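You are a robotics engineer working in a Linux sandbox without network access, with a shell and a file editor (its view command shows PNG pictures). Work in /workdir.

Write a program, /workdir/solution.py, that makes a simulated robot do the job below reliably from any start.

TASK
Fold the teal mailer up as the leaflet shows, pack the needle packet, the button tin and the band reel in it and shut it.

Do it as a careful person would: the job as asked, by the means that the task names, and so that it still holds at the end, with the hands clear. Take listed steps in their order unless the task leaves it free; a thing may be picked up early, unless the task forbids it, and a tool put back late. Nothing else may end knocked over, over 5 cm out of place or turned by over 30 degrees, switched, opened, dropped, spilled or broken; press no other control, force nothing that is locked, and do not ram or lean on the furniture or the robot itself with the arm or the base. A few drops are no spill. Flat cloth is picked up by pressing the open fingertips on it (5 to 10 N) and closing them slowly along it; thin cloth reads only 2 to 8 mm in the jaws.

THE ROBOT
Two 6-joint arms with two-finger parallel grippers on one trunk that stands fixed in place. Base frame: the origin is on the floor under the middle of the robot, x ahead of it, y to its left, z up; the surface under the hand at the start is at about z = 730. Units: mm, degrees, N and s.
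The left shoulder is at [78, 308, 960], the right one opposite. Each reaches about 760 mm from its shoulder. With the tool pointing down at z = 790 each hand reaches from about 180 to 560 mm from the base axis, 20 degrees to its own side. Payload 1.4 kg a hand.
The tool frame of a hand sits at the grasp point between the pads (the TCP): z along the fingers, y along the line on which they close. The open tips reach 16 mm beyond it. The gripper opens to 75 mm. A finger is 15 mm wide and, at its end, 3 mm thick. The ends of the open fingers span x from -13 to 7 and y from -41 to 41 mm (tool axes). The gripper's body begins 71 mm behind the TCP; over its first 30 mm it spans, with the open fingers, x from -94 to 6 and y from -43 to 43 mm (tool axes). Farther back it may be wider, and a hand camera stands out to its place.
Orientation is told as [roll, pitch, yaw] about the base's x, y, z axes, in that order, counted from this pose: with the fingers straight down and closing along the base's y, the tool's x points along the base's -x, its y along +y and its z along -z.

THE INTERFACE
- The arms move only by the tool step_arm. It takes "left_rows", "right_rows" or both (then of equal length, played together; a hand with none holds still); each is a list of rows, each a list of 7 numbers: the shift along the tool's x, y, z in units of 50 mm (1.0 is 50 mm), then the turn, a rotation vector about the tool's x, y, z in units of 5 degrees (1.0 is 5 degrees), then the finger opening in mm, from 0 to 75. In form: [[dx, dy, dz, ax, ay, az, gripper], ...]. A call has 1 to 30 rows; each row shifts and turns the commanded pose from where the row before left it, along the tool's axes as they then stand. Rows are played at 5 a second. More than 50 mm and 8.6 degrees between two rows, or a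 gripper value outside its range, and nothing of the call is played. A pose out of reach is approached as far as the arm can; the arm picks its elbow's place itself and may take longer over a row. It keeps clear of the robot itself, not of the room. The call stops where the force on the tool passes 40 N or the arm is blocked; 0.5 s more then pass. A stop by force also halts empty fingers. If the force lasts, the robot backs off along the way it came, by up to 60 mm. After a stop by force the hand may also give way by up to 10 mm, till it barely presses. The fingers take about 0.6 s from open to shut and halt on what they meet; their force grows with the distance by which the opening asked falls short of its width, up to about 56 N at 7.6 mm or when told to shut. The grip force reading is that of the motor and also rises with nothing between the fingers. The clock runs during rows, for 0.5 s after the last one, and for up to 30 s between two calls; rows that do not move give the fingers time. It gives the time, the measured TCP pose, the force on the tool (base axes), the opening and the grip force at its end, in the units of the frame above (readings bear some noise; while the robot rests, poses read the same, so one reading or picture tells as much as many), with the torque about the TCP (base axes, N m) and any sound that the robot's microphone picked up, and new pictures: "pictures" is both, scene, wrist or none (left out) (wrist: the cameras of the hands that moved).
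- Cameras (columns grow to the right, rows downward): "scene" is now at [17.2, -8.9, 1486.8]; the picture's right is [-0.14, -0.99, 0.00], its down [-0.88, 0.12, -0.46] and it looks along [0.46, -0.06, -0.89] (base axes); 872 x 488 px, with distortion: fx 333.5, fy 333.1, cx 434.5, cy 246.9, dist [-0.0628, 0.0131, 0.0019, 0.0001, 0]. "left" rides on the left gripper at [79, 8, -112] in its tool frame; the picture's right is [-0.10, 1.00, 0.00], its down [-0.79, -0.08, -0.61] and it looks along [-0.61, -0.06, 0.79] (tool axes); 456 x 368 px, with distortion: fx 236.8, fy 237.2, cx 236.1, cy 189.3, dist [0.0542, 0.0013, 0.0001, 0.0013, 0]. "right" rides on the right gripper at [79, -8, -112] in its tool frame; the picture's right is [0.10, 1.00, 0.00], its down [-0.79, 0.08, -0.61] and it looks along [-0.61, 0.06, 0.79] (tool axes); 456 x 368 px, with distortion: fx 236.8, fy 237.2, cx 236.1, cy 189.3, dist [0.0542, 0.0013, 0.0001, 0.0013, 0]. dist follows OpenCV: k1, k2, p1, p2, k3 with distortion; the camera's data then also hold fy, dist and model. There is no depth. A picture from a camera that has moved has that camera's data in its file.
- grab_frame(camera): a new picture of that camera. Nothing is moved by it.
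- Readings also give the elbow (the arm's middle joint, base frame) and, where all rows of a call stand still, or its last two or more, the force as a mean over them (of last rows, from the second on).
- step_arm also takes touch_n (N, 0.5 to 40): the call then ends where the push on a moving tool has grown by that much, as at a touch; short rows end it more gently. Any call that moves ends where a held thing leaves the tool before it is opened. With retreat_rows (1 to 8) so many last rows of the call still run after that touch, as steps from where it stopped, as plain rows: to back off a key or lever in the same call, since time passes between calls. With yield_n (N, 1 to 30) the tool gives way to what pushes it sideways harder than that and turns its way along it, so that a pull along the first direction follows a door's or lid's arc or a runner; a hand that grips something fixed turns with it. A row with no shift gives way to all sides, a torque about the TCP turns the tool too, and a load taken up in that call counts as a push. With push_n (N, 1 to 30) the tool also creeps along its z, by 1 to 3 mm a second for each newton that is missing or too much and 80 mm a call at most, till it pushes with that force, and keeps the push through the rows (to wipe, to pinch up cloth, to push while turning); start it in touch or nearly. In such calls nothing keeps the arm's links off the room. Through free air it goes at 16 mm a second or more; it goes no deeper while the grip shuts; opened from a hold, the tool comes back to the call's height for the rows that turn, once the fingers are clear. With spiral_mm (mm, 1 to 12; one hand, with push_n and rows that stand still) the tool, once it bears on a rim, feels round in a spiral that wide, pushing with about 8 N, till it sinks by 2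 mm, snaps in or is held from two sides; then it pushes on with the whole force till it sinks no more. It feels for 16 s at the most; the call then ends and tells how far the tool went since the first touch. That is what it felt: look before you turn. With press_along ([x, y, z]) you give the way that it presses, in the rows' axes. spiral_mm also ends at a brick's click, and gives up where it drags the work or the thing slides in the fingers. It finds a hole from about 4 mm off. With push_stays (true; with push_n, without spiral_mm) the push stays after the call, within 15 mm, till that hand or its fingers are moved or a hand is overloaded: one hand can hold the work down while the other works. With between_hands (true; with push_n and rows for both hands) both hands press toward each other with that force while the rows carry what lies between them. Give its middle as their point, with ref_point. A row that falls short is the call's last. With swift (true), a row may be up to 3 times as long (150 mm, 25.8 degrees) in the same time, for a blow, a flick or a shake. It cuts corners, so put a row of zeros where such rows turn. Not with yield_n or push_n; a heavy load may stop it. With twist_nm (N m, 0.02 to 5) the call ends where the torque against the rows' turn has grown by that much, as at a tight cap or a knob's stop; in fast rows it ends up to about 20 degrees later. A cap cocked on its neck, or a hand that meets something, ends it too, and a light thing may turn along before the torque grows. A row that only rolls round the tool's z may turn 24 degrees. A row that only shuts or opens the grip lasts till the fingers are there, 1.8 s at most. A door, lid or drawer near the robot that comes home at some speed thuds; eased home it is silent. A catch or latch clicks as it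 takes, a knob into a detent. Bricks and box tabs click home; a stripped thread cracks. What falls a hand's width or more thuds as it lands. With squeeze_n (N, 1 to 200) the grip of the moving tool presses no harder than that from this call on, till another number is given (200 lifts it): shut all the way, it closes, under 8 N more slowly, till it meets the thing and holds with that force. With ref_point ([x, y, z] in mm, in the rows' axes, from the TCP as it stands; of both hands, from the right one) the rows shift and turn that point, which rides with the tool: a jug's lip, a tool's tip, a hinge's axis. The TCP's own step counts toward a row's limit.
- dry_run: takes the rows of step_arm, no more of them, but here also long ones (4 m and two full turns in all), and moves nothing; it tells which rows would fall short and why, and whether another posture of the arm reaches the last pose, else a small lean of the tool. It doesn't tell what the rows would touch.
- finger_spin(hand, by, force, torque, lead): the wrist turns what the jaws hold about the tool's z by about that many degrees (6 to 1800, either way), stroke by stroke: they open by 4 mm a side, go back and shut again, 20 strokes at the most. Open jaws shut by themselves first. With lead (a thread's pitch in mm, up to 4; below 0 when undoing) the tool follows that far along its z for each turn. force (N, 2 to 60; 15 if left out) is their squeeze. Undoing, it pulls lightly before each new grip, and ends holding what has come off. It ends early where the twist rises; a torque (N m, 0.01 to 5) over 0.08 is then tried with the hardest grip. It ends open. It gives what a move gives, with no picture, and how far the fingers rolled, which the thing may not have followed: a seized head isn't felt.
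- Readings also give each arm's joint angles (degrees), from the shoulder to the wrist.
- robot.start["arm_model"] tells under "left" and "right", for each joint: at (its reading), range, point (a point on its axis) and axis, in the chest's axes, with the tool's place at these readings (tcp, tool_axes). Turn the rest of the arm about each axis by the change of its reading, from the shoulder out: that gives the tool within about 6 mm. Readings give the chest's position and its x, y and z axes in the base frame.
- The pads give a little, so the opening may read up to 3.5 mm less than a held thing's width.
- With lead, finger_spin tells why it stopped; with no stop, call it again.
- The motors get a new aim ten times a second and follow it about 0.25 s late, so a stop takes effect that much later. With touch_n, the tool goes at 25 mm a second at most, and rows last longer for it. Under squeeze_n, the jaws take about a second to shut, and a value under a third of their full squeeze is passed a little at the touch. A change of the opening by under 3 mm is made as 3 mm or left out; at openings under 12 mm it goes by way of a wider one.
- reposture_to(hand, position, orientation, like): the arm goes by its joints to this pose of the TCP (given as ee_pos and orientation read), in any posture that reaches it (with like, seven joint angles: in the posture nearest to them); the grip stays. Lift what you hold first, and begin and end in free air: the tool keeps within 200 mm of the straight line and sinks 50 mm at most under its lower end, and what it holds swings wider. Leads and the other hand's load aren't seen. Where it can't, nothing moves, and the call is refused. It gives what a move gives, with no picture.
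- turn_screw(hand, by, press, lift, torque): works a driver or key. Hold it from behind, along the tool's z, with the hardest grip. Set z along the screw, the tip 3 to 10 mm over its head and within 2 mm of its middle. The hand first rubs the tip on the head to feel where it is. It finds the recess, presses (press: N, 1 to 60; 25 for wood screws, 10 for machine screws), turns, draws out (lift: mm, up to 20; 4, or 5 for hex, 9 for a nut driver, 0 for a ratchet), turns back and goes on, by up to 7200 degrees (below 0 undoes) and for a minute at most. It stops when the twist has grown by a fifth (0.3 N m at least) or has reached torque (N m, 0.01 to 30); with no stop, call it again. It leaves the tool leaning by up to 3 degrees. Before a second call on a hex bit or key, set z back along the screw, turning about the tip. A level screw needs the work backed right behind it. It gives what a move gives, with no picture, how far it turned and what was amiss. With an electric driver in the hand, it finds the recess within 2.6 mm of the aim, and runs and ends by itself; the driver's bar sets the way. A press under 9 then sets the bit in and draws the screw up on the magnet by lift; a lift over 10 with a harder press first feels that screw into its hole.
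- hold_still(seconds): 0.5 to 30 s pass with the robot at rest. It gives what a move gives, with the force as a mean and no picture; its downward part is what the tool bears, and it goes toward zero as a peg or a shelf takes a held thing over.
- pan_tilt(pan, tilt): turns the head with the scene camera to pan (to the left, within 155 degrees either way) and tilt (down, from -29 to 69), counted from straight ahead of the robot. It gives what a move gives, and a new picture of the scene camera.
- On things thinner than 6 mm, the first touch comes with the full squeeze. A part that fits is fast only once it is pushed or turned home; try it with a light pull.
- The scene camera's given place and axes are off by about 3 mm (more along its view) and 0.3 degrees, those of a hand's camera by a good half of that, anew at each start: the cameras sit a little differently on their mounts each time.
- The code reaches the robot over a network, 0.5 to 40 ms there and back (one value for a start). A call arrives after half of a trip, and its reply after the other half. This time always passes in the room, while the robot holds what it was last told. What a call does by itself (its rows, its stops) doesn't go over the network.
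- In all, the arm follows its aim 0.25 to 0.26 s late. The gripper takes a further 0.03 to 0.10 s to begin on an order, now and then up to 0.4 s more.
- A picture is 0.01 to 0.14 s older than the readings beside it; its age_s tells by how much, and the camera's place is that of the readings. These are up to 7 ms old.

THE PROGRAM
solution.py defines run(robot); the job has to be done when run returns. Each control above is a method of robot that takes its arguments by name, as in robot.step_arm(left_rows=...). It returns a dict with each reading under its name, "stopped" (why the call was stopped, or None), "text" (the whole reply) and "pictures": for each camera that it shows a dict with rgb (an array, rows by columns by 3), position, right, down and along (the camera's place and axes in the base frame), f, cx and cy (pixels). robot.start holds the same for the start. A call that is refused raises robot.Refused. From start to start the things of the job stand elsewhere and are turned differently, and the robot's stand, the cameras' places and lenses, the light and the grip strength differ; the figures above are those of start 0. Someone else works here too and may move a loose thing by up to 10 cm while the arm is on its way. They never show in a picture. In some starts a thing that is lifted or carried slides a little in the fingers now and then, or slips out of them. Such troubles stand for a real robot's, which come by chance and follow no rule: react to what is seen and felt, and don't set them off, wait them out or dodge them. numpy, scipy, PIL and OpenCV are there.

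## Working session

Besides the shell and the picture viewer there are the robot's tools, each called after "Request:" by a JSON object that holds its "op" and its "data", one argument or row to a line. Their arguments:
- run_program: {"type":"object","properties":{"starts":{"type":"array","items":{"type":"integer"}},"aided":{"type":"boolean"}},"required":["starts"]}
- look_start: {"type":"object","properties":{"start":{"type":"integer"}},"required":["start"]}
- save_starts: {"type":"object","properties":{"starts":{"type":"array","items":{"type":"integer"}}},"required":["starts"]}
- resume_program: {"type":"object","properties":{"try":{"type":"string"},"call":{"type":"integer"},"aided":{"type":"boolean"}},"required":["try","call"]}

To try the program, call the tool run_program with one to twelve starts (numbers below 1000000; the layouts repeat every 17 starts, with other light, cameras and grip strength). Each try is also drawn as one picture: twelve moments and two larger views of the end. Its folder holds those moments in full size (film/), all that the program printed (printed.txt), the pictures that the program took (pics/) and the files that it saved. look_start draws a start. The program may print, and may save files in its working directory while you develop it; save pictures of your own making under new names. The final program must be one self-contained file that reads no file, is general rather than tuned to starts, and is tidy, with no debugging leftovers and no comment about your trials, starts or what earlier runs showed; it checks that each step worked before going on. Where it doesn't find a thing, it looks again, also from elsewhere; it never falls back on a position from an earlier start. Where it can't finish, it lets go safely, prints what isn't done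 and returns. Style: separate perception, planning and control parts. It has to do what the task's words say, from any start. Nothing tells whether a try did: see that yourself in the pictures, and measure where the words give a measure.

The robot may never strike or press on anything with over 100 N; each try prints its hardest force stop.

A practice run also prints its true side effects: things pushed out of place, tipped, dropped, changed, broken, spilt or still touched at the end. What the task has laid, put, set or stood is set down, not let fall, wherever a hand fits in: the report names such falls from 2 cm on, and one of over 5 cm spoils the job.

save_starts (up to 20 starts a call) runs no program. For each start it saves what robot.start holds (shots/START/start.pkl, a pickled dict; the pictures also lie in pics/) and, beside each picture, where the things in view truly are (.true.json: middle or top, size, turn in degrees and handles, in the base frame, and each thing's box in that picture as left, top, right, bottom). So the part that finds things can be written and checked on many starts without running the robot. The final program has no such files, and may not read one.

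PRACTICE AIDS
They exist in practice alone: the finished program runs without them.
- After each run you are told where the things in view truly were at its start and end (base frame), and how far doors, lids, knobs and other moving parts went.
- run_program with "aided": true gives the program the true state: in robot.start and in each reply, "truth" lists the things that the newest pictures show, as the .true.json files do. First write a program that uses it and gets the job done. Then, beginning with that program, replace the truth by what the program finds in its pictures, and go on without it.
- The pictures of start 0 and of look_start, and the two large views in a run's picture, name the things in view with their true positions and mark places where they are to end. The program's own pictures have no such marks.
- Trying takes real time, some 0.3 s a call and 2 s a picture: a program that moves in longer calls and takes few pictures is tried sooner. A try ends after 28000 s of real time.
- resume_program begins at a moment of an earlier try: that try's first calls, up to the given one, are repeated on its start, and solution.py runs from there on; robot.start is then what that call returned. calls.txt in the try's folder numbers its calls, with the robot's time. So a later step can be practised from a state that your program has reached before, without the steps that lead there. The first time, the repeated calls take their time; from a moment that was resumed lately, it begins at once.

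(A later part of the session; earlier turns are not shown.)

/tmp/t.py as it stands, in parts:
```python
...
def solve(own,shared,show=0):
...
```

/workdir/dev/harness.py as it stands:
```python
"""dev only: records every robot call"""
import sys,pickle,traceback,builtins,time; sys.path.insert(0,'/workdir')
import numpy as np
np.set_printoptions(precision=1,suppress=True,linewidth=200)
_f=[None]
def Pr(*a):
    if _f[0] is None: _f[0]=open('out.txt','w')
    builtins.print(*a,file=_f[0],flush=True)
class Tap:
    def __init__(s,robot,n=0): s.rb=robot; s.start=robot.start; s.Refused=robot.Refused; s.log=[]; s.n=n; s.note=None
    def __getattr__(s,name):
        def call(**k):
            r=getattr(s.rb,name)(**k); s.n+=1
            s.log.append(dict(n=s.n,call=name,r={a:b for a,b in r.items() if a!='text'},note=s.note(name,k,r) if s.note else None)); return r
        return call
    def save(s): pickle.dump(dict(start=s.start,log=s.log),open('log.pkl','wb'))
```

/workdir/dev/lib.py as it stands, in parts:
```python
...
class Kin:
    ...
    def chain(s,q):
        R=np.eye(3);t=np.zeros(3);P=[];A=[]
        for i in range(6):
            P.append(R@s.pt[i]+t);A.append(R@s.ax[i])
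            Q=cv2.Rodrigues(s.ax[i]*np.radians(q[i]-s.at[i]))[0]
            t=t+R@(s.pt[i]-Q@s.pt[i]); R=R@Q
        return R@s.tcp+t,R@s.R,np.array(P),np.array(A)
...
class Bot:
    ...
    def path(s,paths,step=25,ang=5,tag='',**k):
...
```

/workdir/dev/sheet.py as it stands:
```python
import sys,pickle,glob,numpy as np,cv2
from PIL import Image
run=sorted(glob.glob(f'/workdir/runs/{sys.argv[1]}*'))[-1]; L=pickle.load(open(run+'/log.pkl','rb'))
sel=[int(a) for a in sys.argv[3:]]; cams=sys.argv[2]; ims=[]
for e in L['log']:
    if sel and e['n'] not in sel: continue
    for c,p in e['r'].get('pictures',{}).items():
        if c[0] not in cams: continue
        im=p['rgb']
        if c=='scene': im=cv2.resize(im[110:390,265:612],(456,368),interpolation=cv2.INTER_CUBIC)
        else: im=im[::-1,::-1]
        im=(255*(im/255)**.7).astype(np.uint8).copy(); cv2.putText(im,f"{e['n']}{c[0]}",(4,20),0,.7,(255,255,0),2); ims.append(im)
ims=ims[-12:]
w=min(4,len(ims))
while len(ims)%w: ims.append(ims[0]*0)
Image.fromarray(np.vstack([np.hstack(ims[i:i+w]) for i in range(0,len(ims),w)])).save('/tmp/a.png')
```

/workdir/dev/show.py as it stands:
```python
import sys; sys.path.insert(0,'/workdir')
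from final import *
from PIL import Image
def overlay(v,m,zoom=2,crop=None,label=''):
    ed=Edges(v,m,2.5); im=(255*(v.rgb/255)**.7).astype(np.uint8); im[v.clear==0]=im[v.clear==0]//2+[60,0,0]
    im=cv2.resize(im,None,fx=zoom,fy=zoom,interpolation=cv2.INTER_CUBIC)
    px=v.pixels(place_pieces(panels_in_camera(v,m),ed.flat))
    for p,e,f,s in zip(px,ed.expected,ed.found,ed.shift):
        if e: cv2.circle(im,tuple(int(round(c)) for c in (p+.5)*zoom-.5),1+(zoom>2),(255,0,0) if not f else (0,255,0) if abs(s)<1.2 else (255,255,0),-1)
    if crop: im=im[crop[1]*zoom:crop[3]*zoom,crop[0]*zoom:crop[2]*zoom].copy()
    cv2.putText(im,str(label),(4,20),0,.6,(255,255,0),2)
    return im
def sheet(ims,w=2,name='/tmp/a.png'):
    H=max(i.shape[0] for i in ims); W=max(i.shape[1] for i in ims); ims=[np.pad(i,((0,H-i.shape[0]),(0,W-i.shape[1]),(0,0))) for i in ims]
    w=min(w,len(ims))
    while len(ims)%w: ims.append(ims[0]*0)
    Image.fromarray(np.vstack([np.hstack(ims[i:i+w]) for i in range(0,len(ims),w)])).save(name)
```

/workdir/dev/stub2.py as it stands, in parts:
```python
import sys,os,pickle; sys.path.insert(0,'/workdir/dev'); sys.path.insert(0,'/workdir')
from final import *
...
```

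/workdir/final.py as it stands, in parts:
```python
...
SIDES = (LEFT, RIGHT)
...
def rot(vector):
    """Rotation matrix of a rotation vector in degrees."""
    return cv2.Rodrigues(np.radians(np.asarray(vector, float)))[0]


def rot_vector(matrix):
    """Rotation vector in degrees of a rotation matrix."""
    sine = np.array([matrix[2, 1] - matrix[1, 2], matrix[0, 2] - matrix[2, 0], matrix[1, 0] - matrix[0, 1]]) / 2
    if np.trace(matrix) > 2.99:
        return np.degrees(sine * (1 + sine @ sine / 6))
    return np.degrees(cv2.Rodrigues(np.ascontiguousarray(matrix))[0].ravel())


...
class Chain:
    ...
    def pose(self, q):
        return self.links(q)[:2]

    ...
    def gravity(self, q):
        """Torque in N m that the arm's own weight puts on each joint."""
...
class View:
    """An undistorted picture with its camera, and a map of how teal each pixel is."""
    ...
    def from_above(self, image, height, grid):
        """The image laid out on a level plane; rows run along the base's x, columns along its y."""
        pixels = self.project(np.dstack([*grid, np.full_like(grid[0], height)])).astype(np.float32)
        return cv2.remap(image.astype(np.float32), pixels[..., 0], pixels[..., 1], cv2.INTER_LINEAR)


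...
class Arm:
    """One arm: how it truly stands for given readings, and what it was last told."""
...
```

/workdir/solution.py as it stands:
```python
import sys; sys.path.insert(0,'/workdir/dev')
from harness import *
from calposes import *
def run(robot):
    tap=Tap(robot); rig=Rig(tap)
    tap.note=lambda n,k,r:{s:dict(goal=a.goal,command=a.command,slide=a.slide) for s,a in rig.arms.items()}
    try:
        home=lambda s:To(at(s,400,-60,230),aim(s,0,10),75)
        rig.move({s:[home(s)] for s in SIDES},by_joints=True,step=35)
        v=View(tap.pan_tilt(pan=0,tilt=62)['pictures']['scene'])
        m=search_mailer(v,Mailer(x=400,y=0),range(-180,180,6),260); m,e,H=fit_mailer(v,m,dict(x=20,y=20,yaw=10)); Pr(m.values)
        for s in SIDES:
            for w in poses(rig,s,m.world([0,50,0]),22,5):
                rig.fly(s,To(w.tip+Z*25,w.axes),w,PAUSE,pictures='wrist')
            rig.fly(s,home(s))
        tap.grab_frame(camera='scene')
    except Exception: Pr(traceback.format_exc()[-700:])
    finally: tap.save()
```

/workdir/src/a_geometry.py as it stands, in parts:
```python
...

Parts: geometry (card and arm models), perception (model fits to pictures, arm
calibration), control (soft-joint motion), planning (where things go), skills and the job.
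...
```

```bash
cd /workdir; cat >> /tmp/t.py <<'E'
import sys; sys.path.insert(0,'/workdir')
from final import *
print('====')
def params(own,shared):
    A=block_diag(*[np.hstack([J[k]*v for k,v in own.items()]) for f,J,s in L]); n=A.shape[1]
    A=np.hstack([A,np.vstack([np.hstack([J[k]*v*(np.array([1,s,1,s,1,s]) if k=='base' else 1) for k,v in shared.items()]) for f,J,s in L])])
    f=np.concatenate([f for f,J,s in L]); w=np.ones(len(f))
    for i in range(8):
        x=-np.linalg.solve(A.T@(A*w[:,None])+np.eye(A.shape[1]),A.T@(w*f)); r=f+A@x; w=1/(1+(r/2)**2)
    return x[:n].reshape(8,-1)*np.concatenate(list(own.values())),x[n:]*np.concatenate(list(shared.values()))
o,sh=params(dict(off=[1,.5,.5,2.5,2.5,2.5],base=[12,5,5,.3,.3,.1],mount=[2,2,2,.25,.25,.25]),{**G,'base':[.1,.1,.1,1,1,1]}); print(sh); print(o)
i=0
for st in (0,2,12,14):
    S=pickle.load(open(f'/workdir/shots/{st}/start.pkl','rb'))
    for s in SIDES:
        a=Arm(S,s); out=[]
        for q in (a.joints,np.array([0,25,80,72,90,0.]),np.array([30,40,80,45,90,0.])):
            p,R=a.chain.pose(q+o[i,:6]+sh[:6]*a.chain.gravity(q)); Rb=rot(o[i,9:12]+sh[15:18]*[s,1,s]); p=Rb@(p-a.chain.points[0])+a.chain.points[0]+o[i,6:9]; p0,R0=a.chain.pose(q); out+=[p-p0]
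        print(st,s,*out,rot_vector(Rb@R@R0.T)); i+=1
E
python3 /tmp/t.py | sed -n '/====/,$p'
```

```text
====
[-0.    0.06  0.07  0.38  1.05  0.   -0.13 -0.12  0.1   0.04 -0.03 -0.01 -0.    0.   -0.    0.03 -1.04 -0.17]
[[ -0.43   0.19   0.19   0.04  -0.81   0.99   0.62  -2.05  -1.07   0.03  -0.17   0.     1.52   0.47   0.57   0.07  -0.15  -0.02]
 [ -0.09   0.3    0.6    1.92  -2.02   0.88  15.85  -2.83  -1.53  -0.1   -0.31  -0.    -0.1    1.11   0.84   0.09  -0.04  -0.03]
 [ -1.2   -0.45   0.12  -1.92  -3.13  -2.67  -8.64  -2.33   0.97   0.34   0.55   0.01   0.08   0.9    1.06  -0.03  -0.01  -0.01]
 [  0.71   0.16  -0.21  -3.72   0.15  -3.88 -12.65   1.12   2.56   0.26   0.26   0.01   1.07  -1.38   1.18  -0.04  -0.2    0.  ]
 [ -0.36   0.27   0.3    3.32  -0.75   1.47  12.77  -0.64  -5.77  -0.2   -0.44   0.    -2.73   0.83   0.42  -0.16  -0.17  -0.05]
 [  0.21  -0.07   0.09  -0.63  -0.97   1.07   1.16  -1.71  -1.13  -0.05  -0.03   0.    -1.39   1.13  -0.93  -0.22  -0.29  -0.02]
 [ -0.07  -0.38   0.44  -2.17   1.18   1.07  -8.25  -4.52  -0.46   0.07   0.16   0.    -2.91   0.24   0.07  -0.09  -0.04  -0.02]
 [  1.06   0.01   0.3   -1.72   0.94  -0.57  -1.14  -0.92   0.5    0.13  -0.11   0.01   1.59   0.22  -0.93  -0.09  -0.37  -0.01]]
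0 -1 [-3.51 -3.09 -1.05] [-3.24 -1.5  -0.04] [-2.21  2.3  -1.87] [-0.08  0.76  1.36]
0 1 [ 1.94  1.43 -0.02] [ 2.2   2.19 -0.45] [ 1.08 -7.26 -4.63] [-0.23  3.27 -0.66]
2 -1 [-3.81  0.99  0.16] [-3.31 -0.89  0.81] [-2.5  -0.56  0.13] [-2.23 -0.3  -2.04]
2 1 [0.49 3.48 0.95] [1.52 1.06 1.15] [-1.46  8.55  3.79] [ 0.48 -3.58  4.22]
12 -1 [ 1.98 12.11 -4.2 ] [-5.56 -0.69 -1.64] [-2.9  10.04 -5.44] [1.38 3.51 1.82]
12 1 [ 0.1   2.14 -0.02] [0.67 2.2  0.61] [-1.25  0.67 -0.37] [ 0.71  0.1  -0.74]
14 -1 [-1.54 -4.43 -2.12] [-3.61 -0.47 -0.17] [-2.18 -2.17  0.33] [ 0.33 -2.05  1.58]
14 1 [ 2.   -3.68 -0.86] [2.02 1.42 0.99] [-0.55  3.32  1.43] [-0.68 -1.82  1.2 ]
```

```bash
cd /workdir; cat > /tmp/t.py <<'E'
import sys,pickle; sys.path.insert(0,'/workdir/dev')
from show import *
ims=[]
for st in (0,1,6,8,10,12,13,16):
    S=pickle.load(open(f'/workdir/shots/{st}/start.pkl','rb')); v=View(S['pictures']['scene'])
    g=np.meshgrid(np.arange(900,100,-2.6),np.arange(640,-640,-2.6),indexing='ij'); im=v.from_above(v.rgb,746,g).clip(0,255).astype(np.uint8); cv2.putText(im,str(st),(4,20),0,.7,(255,255,0),2); ims.append(im)
sheet(ims,3)
E
python3 /tmp/t.py
```

```text
(no output)
```

View /tmp/a.png

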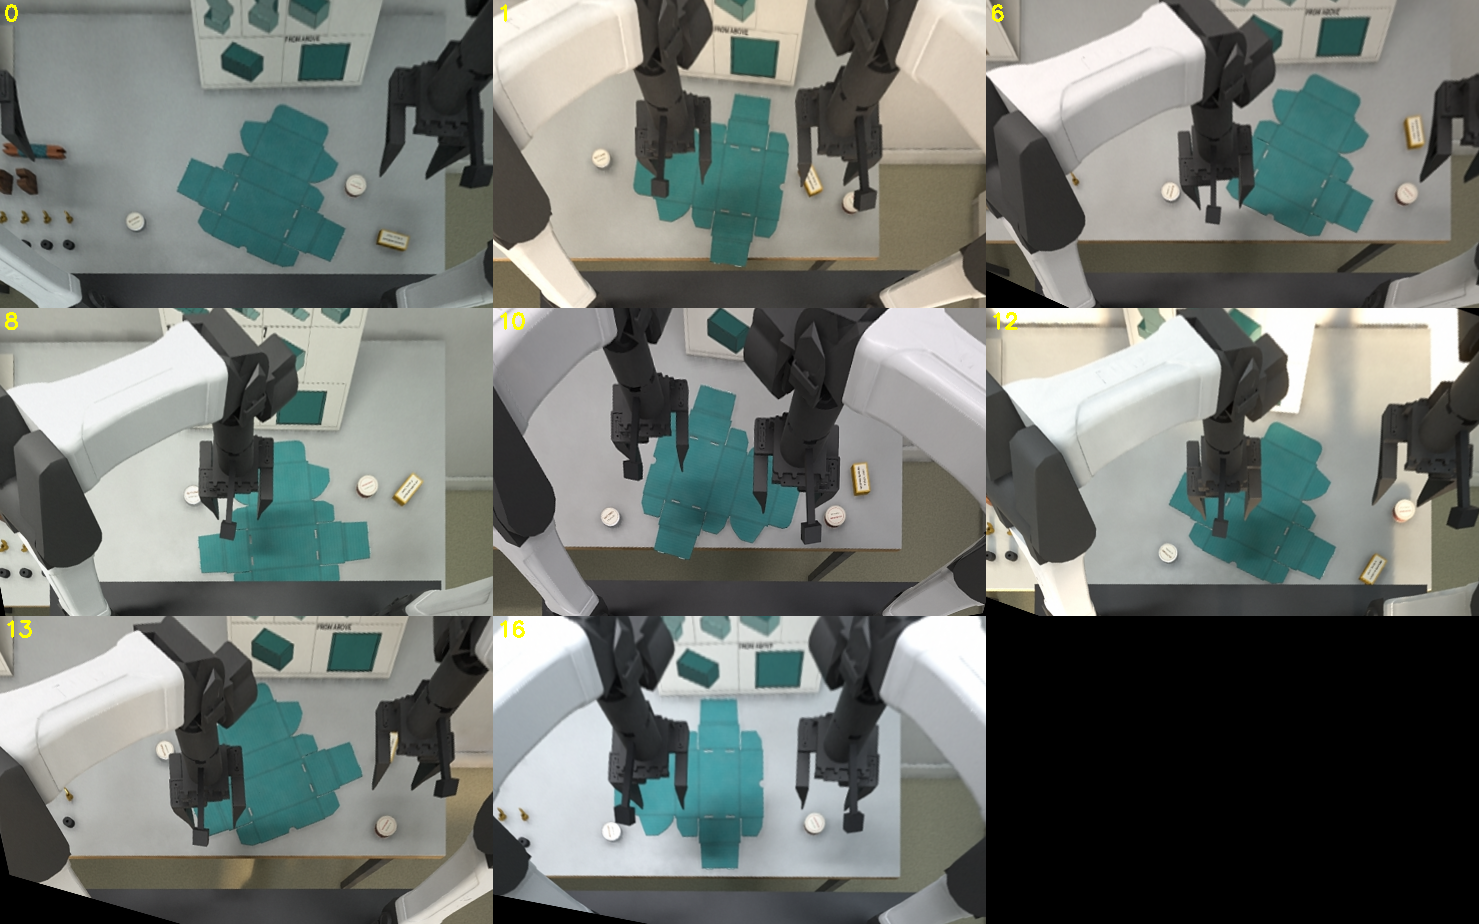

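```bash
cd /workdir; for r in 026 027 028 029 030 031 032 033 034 035 036 037 038 039 040 041 042 043 044 045 046 047 048 049 050 051 052 053 054 058 059 062 064 065; do d=$(ls -d runs/${r}_* | head -1); echo "$r $(grep -o "runner(.*" $d/solution.py)"; done | tr '\n' ';'; echo; cat dev/coll.py | head -30
```

```text
026 runner(main);027 runner(main,('026_start14',34));028 runner(main,('027_start14',44));029 runner(main,('027_start14',44));030 runner(main,('029_start14',48));031 runner(main,('030_start14',54));032 runner(main,('029_start14',48));033 runner(main,('032_start14',55));034 runner(main,('032_start14',55));035 runner(main,('034_start14',62));036 runner(main,('035_start14',66));037 runner(main,('036_start14',89));038 runner(main,('037_start14',143));039 runner(main,('037_start14',143));040 runner(main,('039_start14',147));041 runner(main,('037_start14',143));042 runner(main,('037_start14',143));043 runner(main,('042_start14',166));044 runner(main,('036_start14',84));045 runner(main,('027_start14',42));046 runner(main,('027_start14',42));047 runner(main,('046_start14',148));048 runner(main,('046_start14',148));049 runner(main,('048_start14',181));050 runner(main,('048_start14',181));051 runner(main,('050_start14',195));052 runner(main,('051_start14',197));053 runner(main,('052_start14',213));054 runner(main,('053_start14',248));058 runner(main,('055_start14',265));059 runner(main,('058_start14',285));062 runner(main,('061_start14',331));064 runner(main,('062_start14',344));065 runner(main,('064_start14',357));
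from lib import *
def spheres(K,h,q,g=0):
    """(centres, radii) that roughly fill the arm from the elbow on"""
    p,R,P,A=K.chain(q); S=[]
    T=[(x,y,-80,12) for x in(-80,-44,-6) for y in(-31,31)]+[(-44,0,z,31) for z in(-95,-125,-155,-185)]+[(79,8 if h=='left' else -8,-112,17),(50,0,-112,8),(20,0,-112,8)]
    for f in(-1,1):
        T+=[(x,f*(g/2+r),z,r) for x,z,r in((0,12,3),(-2,-4,4),(-16,-6,3),(-2,-25,7),(-30,-25,6),(-4,-52,11),(-45,-50,11),(-86,-62,11))]
    S=[(*(p+R@t[:3]),t[3]) for t in T]
    w=p+R@[-44,0,-167]; fw=unit(P[4]-w); up=np.cross(A[3],fw); up*=np.sign(up@(P[3]-w))
    S+=[(*(w+fw*45),31),(*(w+fw*68),31),(*(w+fw*50+up*40),28)]+[(*(P[3]+A[3]*a),33) for a in(-15,15)]
    d=unit(P[3]-P[2]); 
    S+=[(*(P[2]+(P[3]-P[2])*u),38) for u in(.2,.4,.6,.8)]
    S=np.array(S); return S[:,:3],S[:,3]
def body_clear(C,r,x0=165,z0=845):
    d=np.stack([C[:,0]-x0,C[:,2]-z0],1); a=np.linalg.norm(np.maximum(d,0),axis=1)+np.minimum(d.max(1),0)-r
    b=np.where(C[:,2]<1010,np.hypot(C[:,0]-60,np.abs(C[:,1])-300)-r-45,999); b[-4:]=999
    c=np.hypot(C[:,0],C[:,1])-r-40
    return a.min(),b.min(),c.min()
def arms_clear(A,B):
    D=np.linalg.norm(A[0][:,None]-B[0][None],axis=2)-A[1][:,None]-B[1][None]
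    return D.min(),np.unravel_index(D.argmin(),D.shape)
```

```bash
cd /workdir; for r in 026 027 054 058 059 062; do echo "--- $r"; tail -n +2 runs/${r}_*/solution.py | grep -v '^from'; done
```

```text
--- 026
def main(b):
    b.A={}
    park(b,'right',(395,-305),(300,-320),23,0)
    park(b,'right',(483,-226),(545,-325),0,0,20)
    drag(b,(340,10),-112)
    drag(b,(335,-5),-121)
    b.go("right",([190,100,120],T(50,20,20),75),([110,230,100],T(70,15,70),75),step=35,ang=7)
    hold(b,'left',(-10,5),T(-80,35),70,22)
    f=walk(b,'right',(76.5,234),90,90,F=3.5,pic='wrist')
    go=lambda *W,**k: b.go('right',*W,f=f,**k)
    def P(a): return on({'B':a},'B',np.interp(a,[0,16,60,90],[66,60,55,55]),np.interp(a,[90,140],[230,224]),np.interp(a,[0,16,60,90],[3,6,5,2]))
    def R(a): return T(np.interp(a,[0,45,90,143],[90,90,120,120]),np.interp(a,[0,15,45,100,143],[45,55,58,55,40]),np.interp(a,[0,45,100,143],[90,55,40,55]))
    def sweep(seq): go(*[(P(a),R(a),np.interp(a,[0,45,90],[75,65,60]),Z*0) for a in seq],step=25,ang=12,pic='both',A=lambda u:{'B':np.interp(u,[0,1],[seq[0],seq[-1]])}); b.A={'B':seq[-1]}
    for seq in ((4,8,12,16),(20,25,30,35),(40,45,50,55)): sweep(seq)
    unhold(b,'left',30); b.go('left',([-172,0,50],T(-70,38)))
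    hold(b,'left',(-178,0),T(-80,45),72,20)
    for seq in ((60,65,70,75,80),(90,100,110),(120,130,140),(143,)): sweep(seq)
    b.rec(b.rb.hold_still(seconds=15))
    sweep((130,120,110,100,90,80)); go(([150,86,190],None,60),pic='both'); b.look()
run=runner(main)
--- 027
def main(b):
    b.A={'B':50}; f=-int(np.sign(walkR(90,15,0,0,90)[2,1]))
    go=lambda *W,**k: b.go('right',*W,f=f,**k)
    def P(a): return on({'B':a},'B',np.interp(a,[0,16,60,90],[66,60,55,55]),np.interp(a,[90,140],[230,224]),np.interp(a,[0,16,60,90],[3,6,5,2]))
    def R(a): return T(np.interp(a,[0,45,90,143],[90,90,120,120]),np.interp(a,[0,15,45,100,143],[45,55,58,55,40]),np.interp(a,[0,45,100,143],[90,55,40,55]))
    def sweep(seq,pic='scene'): go(*[(P(a),R(a),np.interp(a,[0,45,90],[75,65,60]),Z*0) for a in seq],step=25,ang=12,pic=pic,A=lambda u:{'B':np.interp(u,[0,1],[seq[0],seq[-1]])}); b.A={'B':seq[-1]}
    sweep((45,35,25,16))
    unhold(b,'left',30); b.go('left',([-172,0,50],T(-70,38)))
    hold(b,'left',(-178,0),T(-80,45),72,20)
    for seq in ((20,30,40,50),(60,65,70,75,80),(90,100,110),(120,130,140),(143,)): sweep(seq,'both')
    b.rec(b.rb.hold_still(seconds=15))
    sweep((130,120,110,100,90,80)); go(([150,86,190],None,60),pic='both'); b.look()
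run=runner(main,('026_start14',34))
--- 054
def main(b):
    b.A={'B':88,'F':88,'lfe':90,'rfe':88,'lbe':90,'rbe':90,**flapA(-1,270)}
    latch(b,1)
    wing_free(b,-1); b.look('scene',True)
run=runner(main,('053_start14',248))
--- 058
def main(b):
    b.A=dict(BOX); s=1; h,o='right','left'
    b.go('right',(V(1,170,0,170),Ts(1,60,50,0),0),step=30,ang=7)
    p,R=b.tip(o,0,True); b.go(o,(None,None,None,Z*0)); b.go(o,(None,None,30),(None,),(p+[-6,0,-14],),(None,None,0),(None,),(None,),A=None); b.go(o,(None,None,None,-Z*10),A=None,pic='scene')
    A0=dict(b.A); R=Ts(s,90,52,15); x=38; y=267
    P=lambda t,out=5,x=x:on({**A0,'Tk':t},'Tk',s*x,y,out)
    b.go(h,(P(10,8,155)-Z*15,R,0),(P(-20,8,125),),(P(-20,8),),step=30,ang=7)
    r=b.go(h,(P(0),),pic='scene',A=None); F=3; A=dict(A0)
    for i in range(22):
        A.update({SH[k]:v for k,v in angles(r).items()} if not stub(b) else {'Tk':i*5})
        t=A['Tk']+A.get('Lid',0); n=Rx(t)@-Y; p=b.tip(h)[0]
        rr=(p-on(A,'Tk',0,221.5))@(Rx(t)@Z)
        p1=p+n*6+Rx(t)@Z*np.clip(46-rr,-3,3); p1[0]=x
        r=b.move({h:[(p1,R,0,n*F)],o:[(None,None,None,-Z*10-n*[0,1,0]*F)]},pic='scene',A=None)
        mv=(b.tip(h)[0]-p)@n
        Pr('  t',round(t),'r',round(rr),'Fcmd',F,'moved',round(mv,1),b.force(h,0,0),b.force(h,0,1),b.r[h+'_wrist_force'])
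        F=min(14,F+np.clip((6-mv)*.3,-1,1.5)).__round__(1)
        if A['Tk']>98: break
run=runner(main,('055_start14',265))
--- 059
def main(b):
    b.A=dict(BOX); s=1; h,o='right','left'; A0=dict(BOX); R=Ts(s,90,52,15)
    P=lambda t,out=5,x=38:on({**A0,'Tk':t},'Tk',s*x,263,out)
    wait(b,8)
    b.move({h:[(P(a),R,0,Z*0) for a in(80,60,40)],o:[(None,None,None,-Z*8)]},A=None); b.A={**A0,'Tk':65}; b.go(h,(P(40,8,150),),pic='scene')
    wing(b,1)
    b.go('right',(V(1,165,15,170),Ts(1,80,60,70),50),step=30,ang=7)
    tuck_hold(b,1,62)
    wing_free(b,-1); b.look('scene',True)
    wing(b,-1); tuck_free(b,1); b.look('scene',True)
run=runner(main,('058_start14',285))
--- 062
def rewing(b,s,top=160,hold_s=8):
    h=hand(s); e=('r' if s>0 else 'l')+'w'; A0=dict(b.A)
    O=np.array([(95,57,120),(78,57,120),(62,58,120),(60,60,120),(60,63,120)]); R=lambda a:Ts(s,*[np.interp(a,[-10,45,90,125,155],O[:,i]) for i in range(3)])
    P=lambda a,o=5:on({**A0,e:a},e,s*121,166,o)
    b.go(h,(P(70)+V(s,60,0,10),R(70),0),step=30,ang=7,joint=1); b.go(h,(P(70),),step=20)
    track(b,h,P,R,lambda u:P(u,0)-P(u,1),80,top,22,2,tol=1.5)
    wait(b,hold_s); b.look(); b.go(h,*[(P(a),R(a),0,Z*0) for a in(130,110,90,70)],A=None); b.A={**A0,e:90}
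    b.go(h,(P(70)+V(s,60,0,10),),step=20,pic='scene')
def main(b):
    b.A={**BOX,'Tk':62,'lw':90,'rw':86}
    rewing(b,1); tuck_free(b,-1); b.look('scene',True)
    backstop(b,1)
    shut(b,-1)
run=runner(main,('061_start14',331))
```

```bash
cd /workdir; for r in 046 048 050 051 052 053 055; do echo "--- $r"; tail -n +2 runs/${r}_*/solution.py | grep -v '^from' | cut -c1-260; done; python3 dev/sheet.py 046 s 50 54 57 64 74 84 92 104 112 124 136 146
```

```text
--- 046
def main(b):
    b.A={'B':104}
    back_over(b)
    unhold(b,'left'); b.go('left',([-180,-20,100],T(-70,30))); b.look('scene',True)
    carry(b,(437,0),-90,86)
    front_wall(b)
    unhold(b,'right',70); b.look('scene',True)
    pinch(b,1,goal=(410,0,-90)); ear(b,-1,-1); ear(b,-1,1); unpinch(b,1); b.A['F']=88
    b.go('right',(V(1,190,-70,90),Ts(1,60,35,60),0),step=30,ang=7); b.go('left',(V(-1,170,-50,110),Ts(-1,80,32,40),40),step=30,ang=7)
    pinch(b,-1); ear(b,1,-1); ear(b,1,1)
    b.go('right',([210,20,100],T(50,40,30,20),0),step=30,ang=7)
    flap_up(b,1)
    flap_sweep(b,1,[45,55,65,75]); flap_roll(b,1)
run=runner(main,('027_start14',42))
--- 048
def main(b):
    b.A={'B':79,'F':90,'lfe':88,'rfe':88,'lbe':16}
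    wing_hold(b,1)
    unpinch(b,-1); b.A['F']=88; b.look('scene',True)
    ear(b,-1,1)
    b.go('left',(V(-1,210,20,100),Ts(-1,50,40,30),0),step=30,ang=7)
    b.go('right',(WP(1,90),WR(1,90)),A=None); b.A['B']=90
    flap_up(b,-1)
    flap_sweep(b,-1,[45,55,65,75]); flap_roll(b,-1)
run=runner(main,('046_start14',148))
--- 050
def main(b):
    b.A=None; h='left'; s=-1; y=-5
    def st(z,o,F): b.go(h,(V(s,94.5-o/2,y,z),None,o,-Z*F),(None,),(None,),step=4,pic='wrist',keep=1)
    st(32,21,7); st(27,18,7); st(22,15,7); st(17,12,7); st(12,12,7)
    b.go(h,(None,None,0),(None,),(None,),(None,),pic='wrist')
    b.go(h,(None,None,16,Z*0),(None,),(None,),(None,),pic='wrist')
    st(42,16,-3); st(42,12,0); st(32,12,8); st(22,12,8); st(12,12,8)
    b.go(h,(None,None,0),(None,),(None,),(None,),pic='wrist')
    b.go(h,(None,None,36,Z*0),(None,),(V(s,89.5,y-30,95),),pic='both')
run=runner(main,('048_start14',181))
--- 051
def main(b):
    b.A=None; h='left'; s=-1; y=-5
    b.go(h,(V(s,90,y,14),None,40),(None,),(None,),pic='wrist')
    b.go(h,(V(s,90,y,30),None,50),(None,),(None,),pic='wrist')
    b.go(h,(V(s,90,y-20,85),None,50),(None,),(None,),pic='both')
run=runner(main,('050_start14',195))
--- 052
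def main(b):
    b.A=None; h='left'; s=-1; y=-5
    def st(z,o,F): b.go(h,(V(s,89.5,y,z),None,o,-Z*F),(None,),(None,),step=4,pic='wrist',keep=1); Pr(b.r['left_opening'],b.r['left_grasp_force'])
    for o in(10.5,9.5,8.5):
        st(34,22,0); st(34,o,0); st(24,o,8); st(16,o,8); st(16,22,0)
    b.go(h,(None,None,36,Z*0),(None,),(V(s,89.5,y-30,95),),pic='both')
run=runner(main,('051_start14',197))
--- 053
def main(b):
    b.A={'B':88,'F':88,'lfe':90,'rfe':88,'lbe':90,**flapA(-1,270)}
    b.look('scene',True)
    b.go('left',(V(-1,170,-10,150),Ts(-1,45,45,0),75),step=30,ang=7)
    wing_free(b,1); b.look('scene',True)
    wing_hold(b,-1,85,86)
    b.go('right',(V(1,200,40,130),Ts(1,100,50,60),0),step=30,ang=7)
    ear(b,1,1)
    b.go('right',(V(1,210,20,100),Ts(1,50,40,30),0),step=30,ang=7)
    b.go('left',(WP(-1,90),WR(-1,90)),A=None); b.A['B']=90
    flap_up(b,1)
    flap_sweep(b,1,[45,55,65,75]); flap_roll(b,1)
    wing_free(b,-1); b.look('scene',True)
run=runner(main,('052_start14',213))
--- 055
def main(b):
    b.A=dict(BOX); b.look('scene',True)
    lid_hold(b,-1); b.look('scene',True)
    b.go('right',(V(1,170,0,170),Ts(1,60,50,0),0),step=30,ang=7)
    tuck(b,1); wing(b,1)
    b.go('right',(V(1,165,15,170),Ts(1,80,60,70),50),step=30,ang=7)
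    tuck_hold(b,1)
    wing_free(b,-1); b.look('scene',True)
    wing(b,-1); tuck_free(b,1); b.look('scene',True)
    backstop(b,1)
    b.go('left',(V(-1,170,-40,160),Ts(-1,45,45,90),0),step=30,ang=7)
    shut(b,-1)
run=runner(main,('054_start14',259))
```

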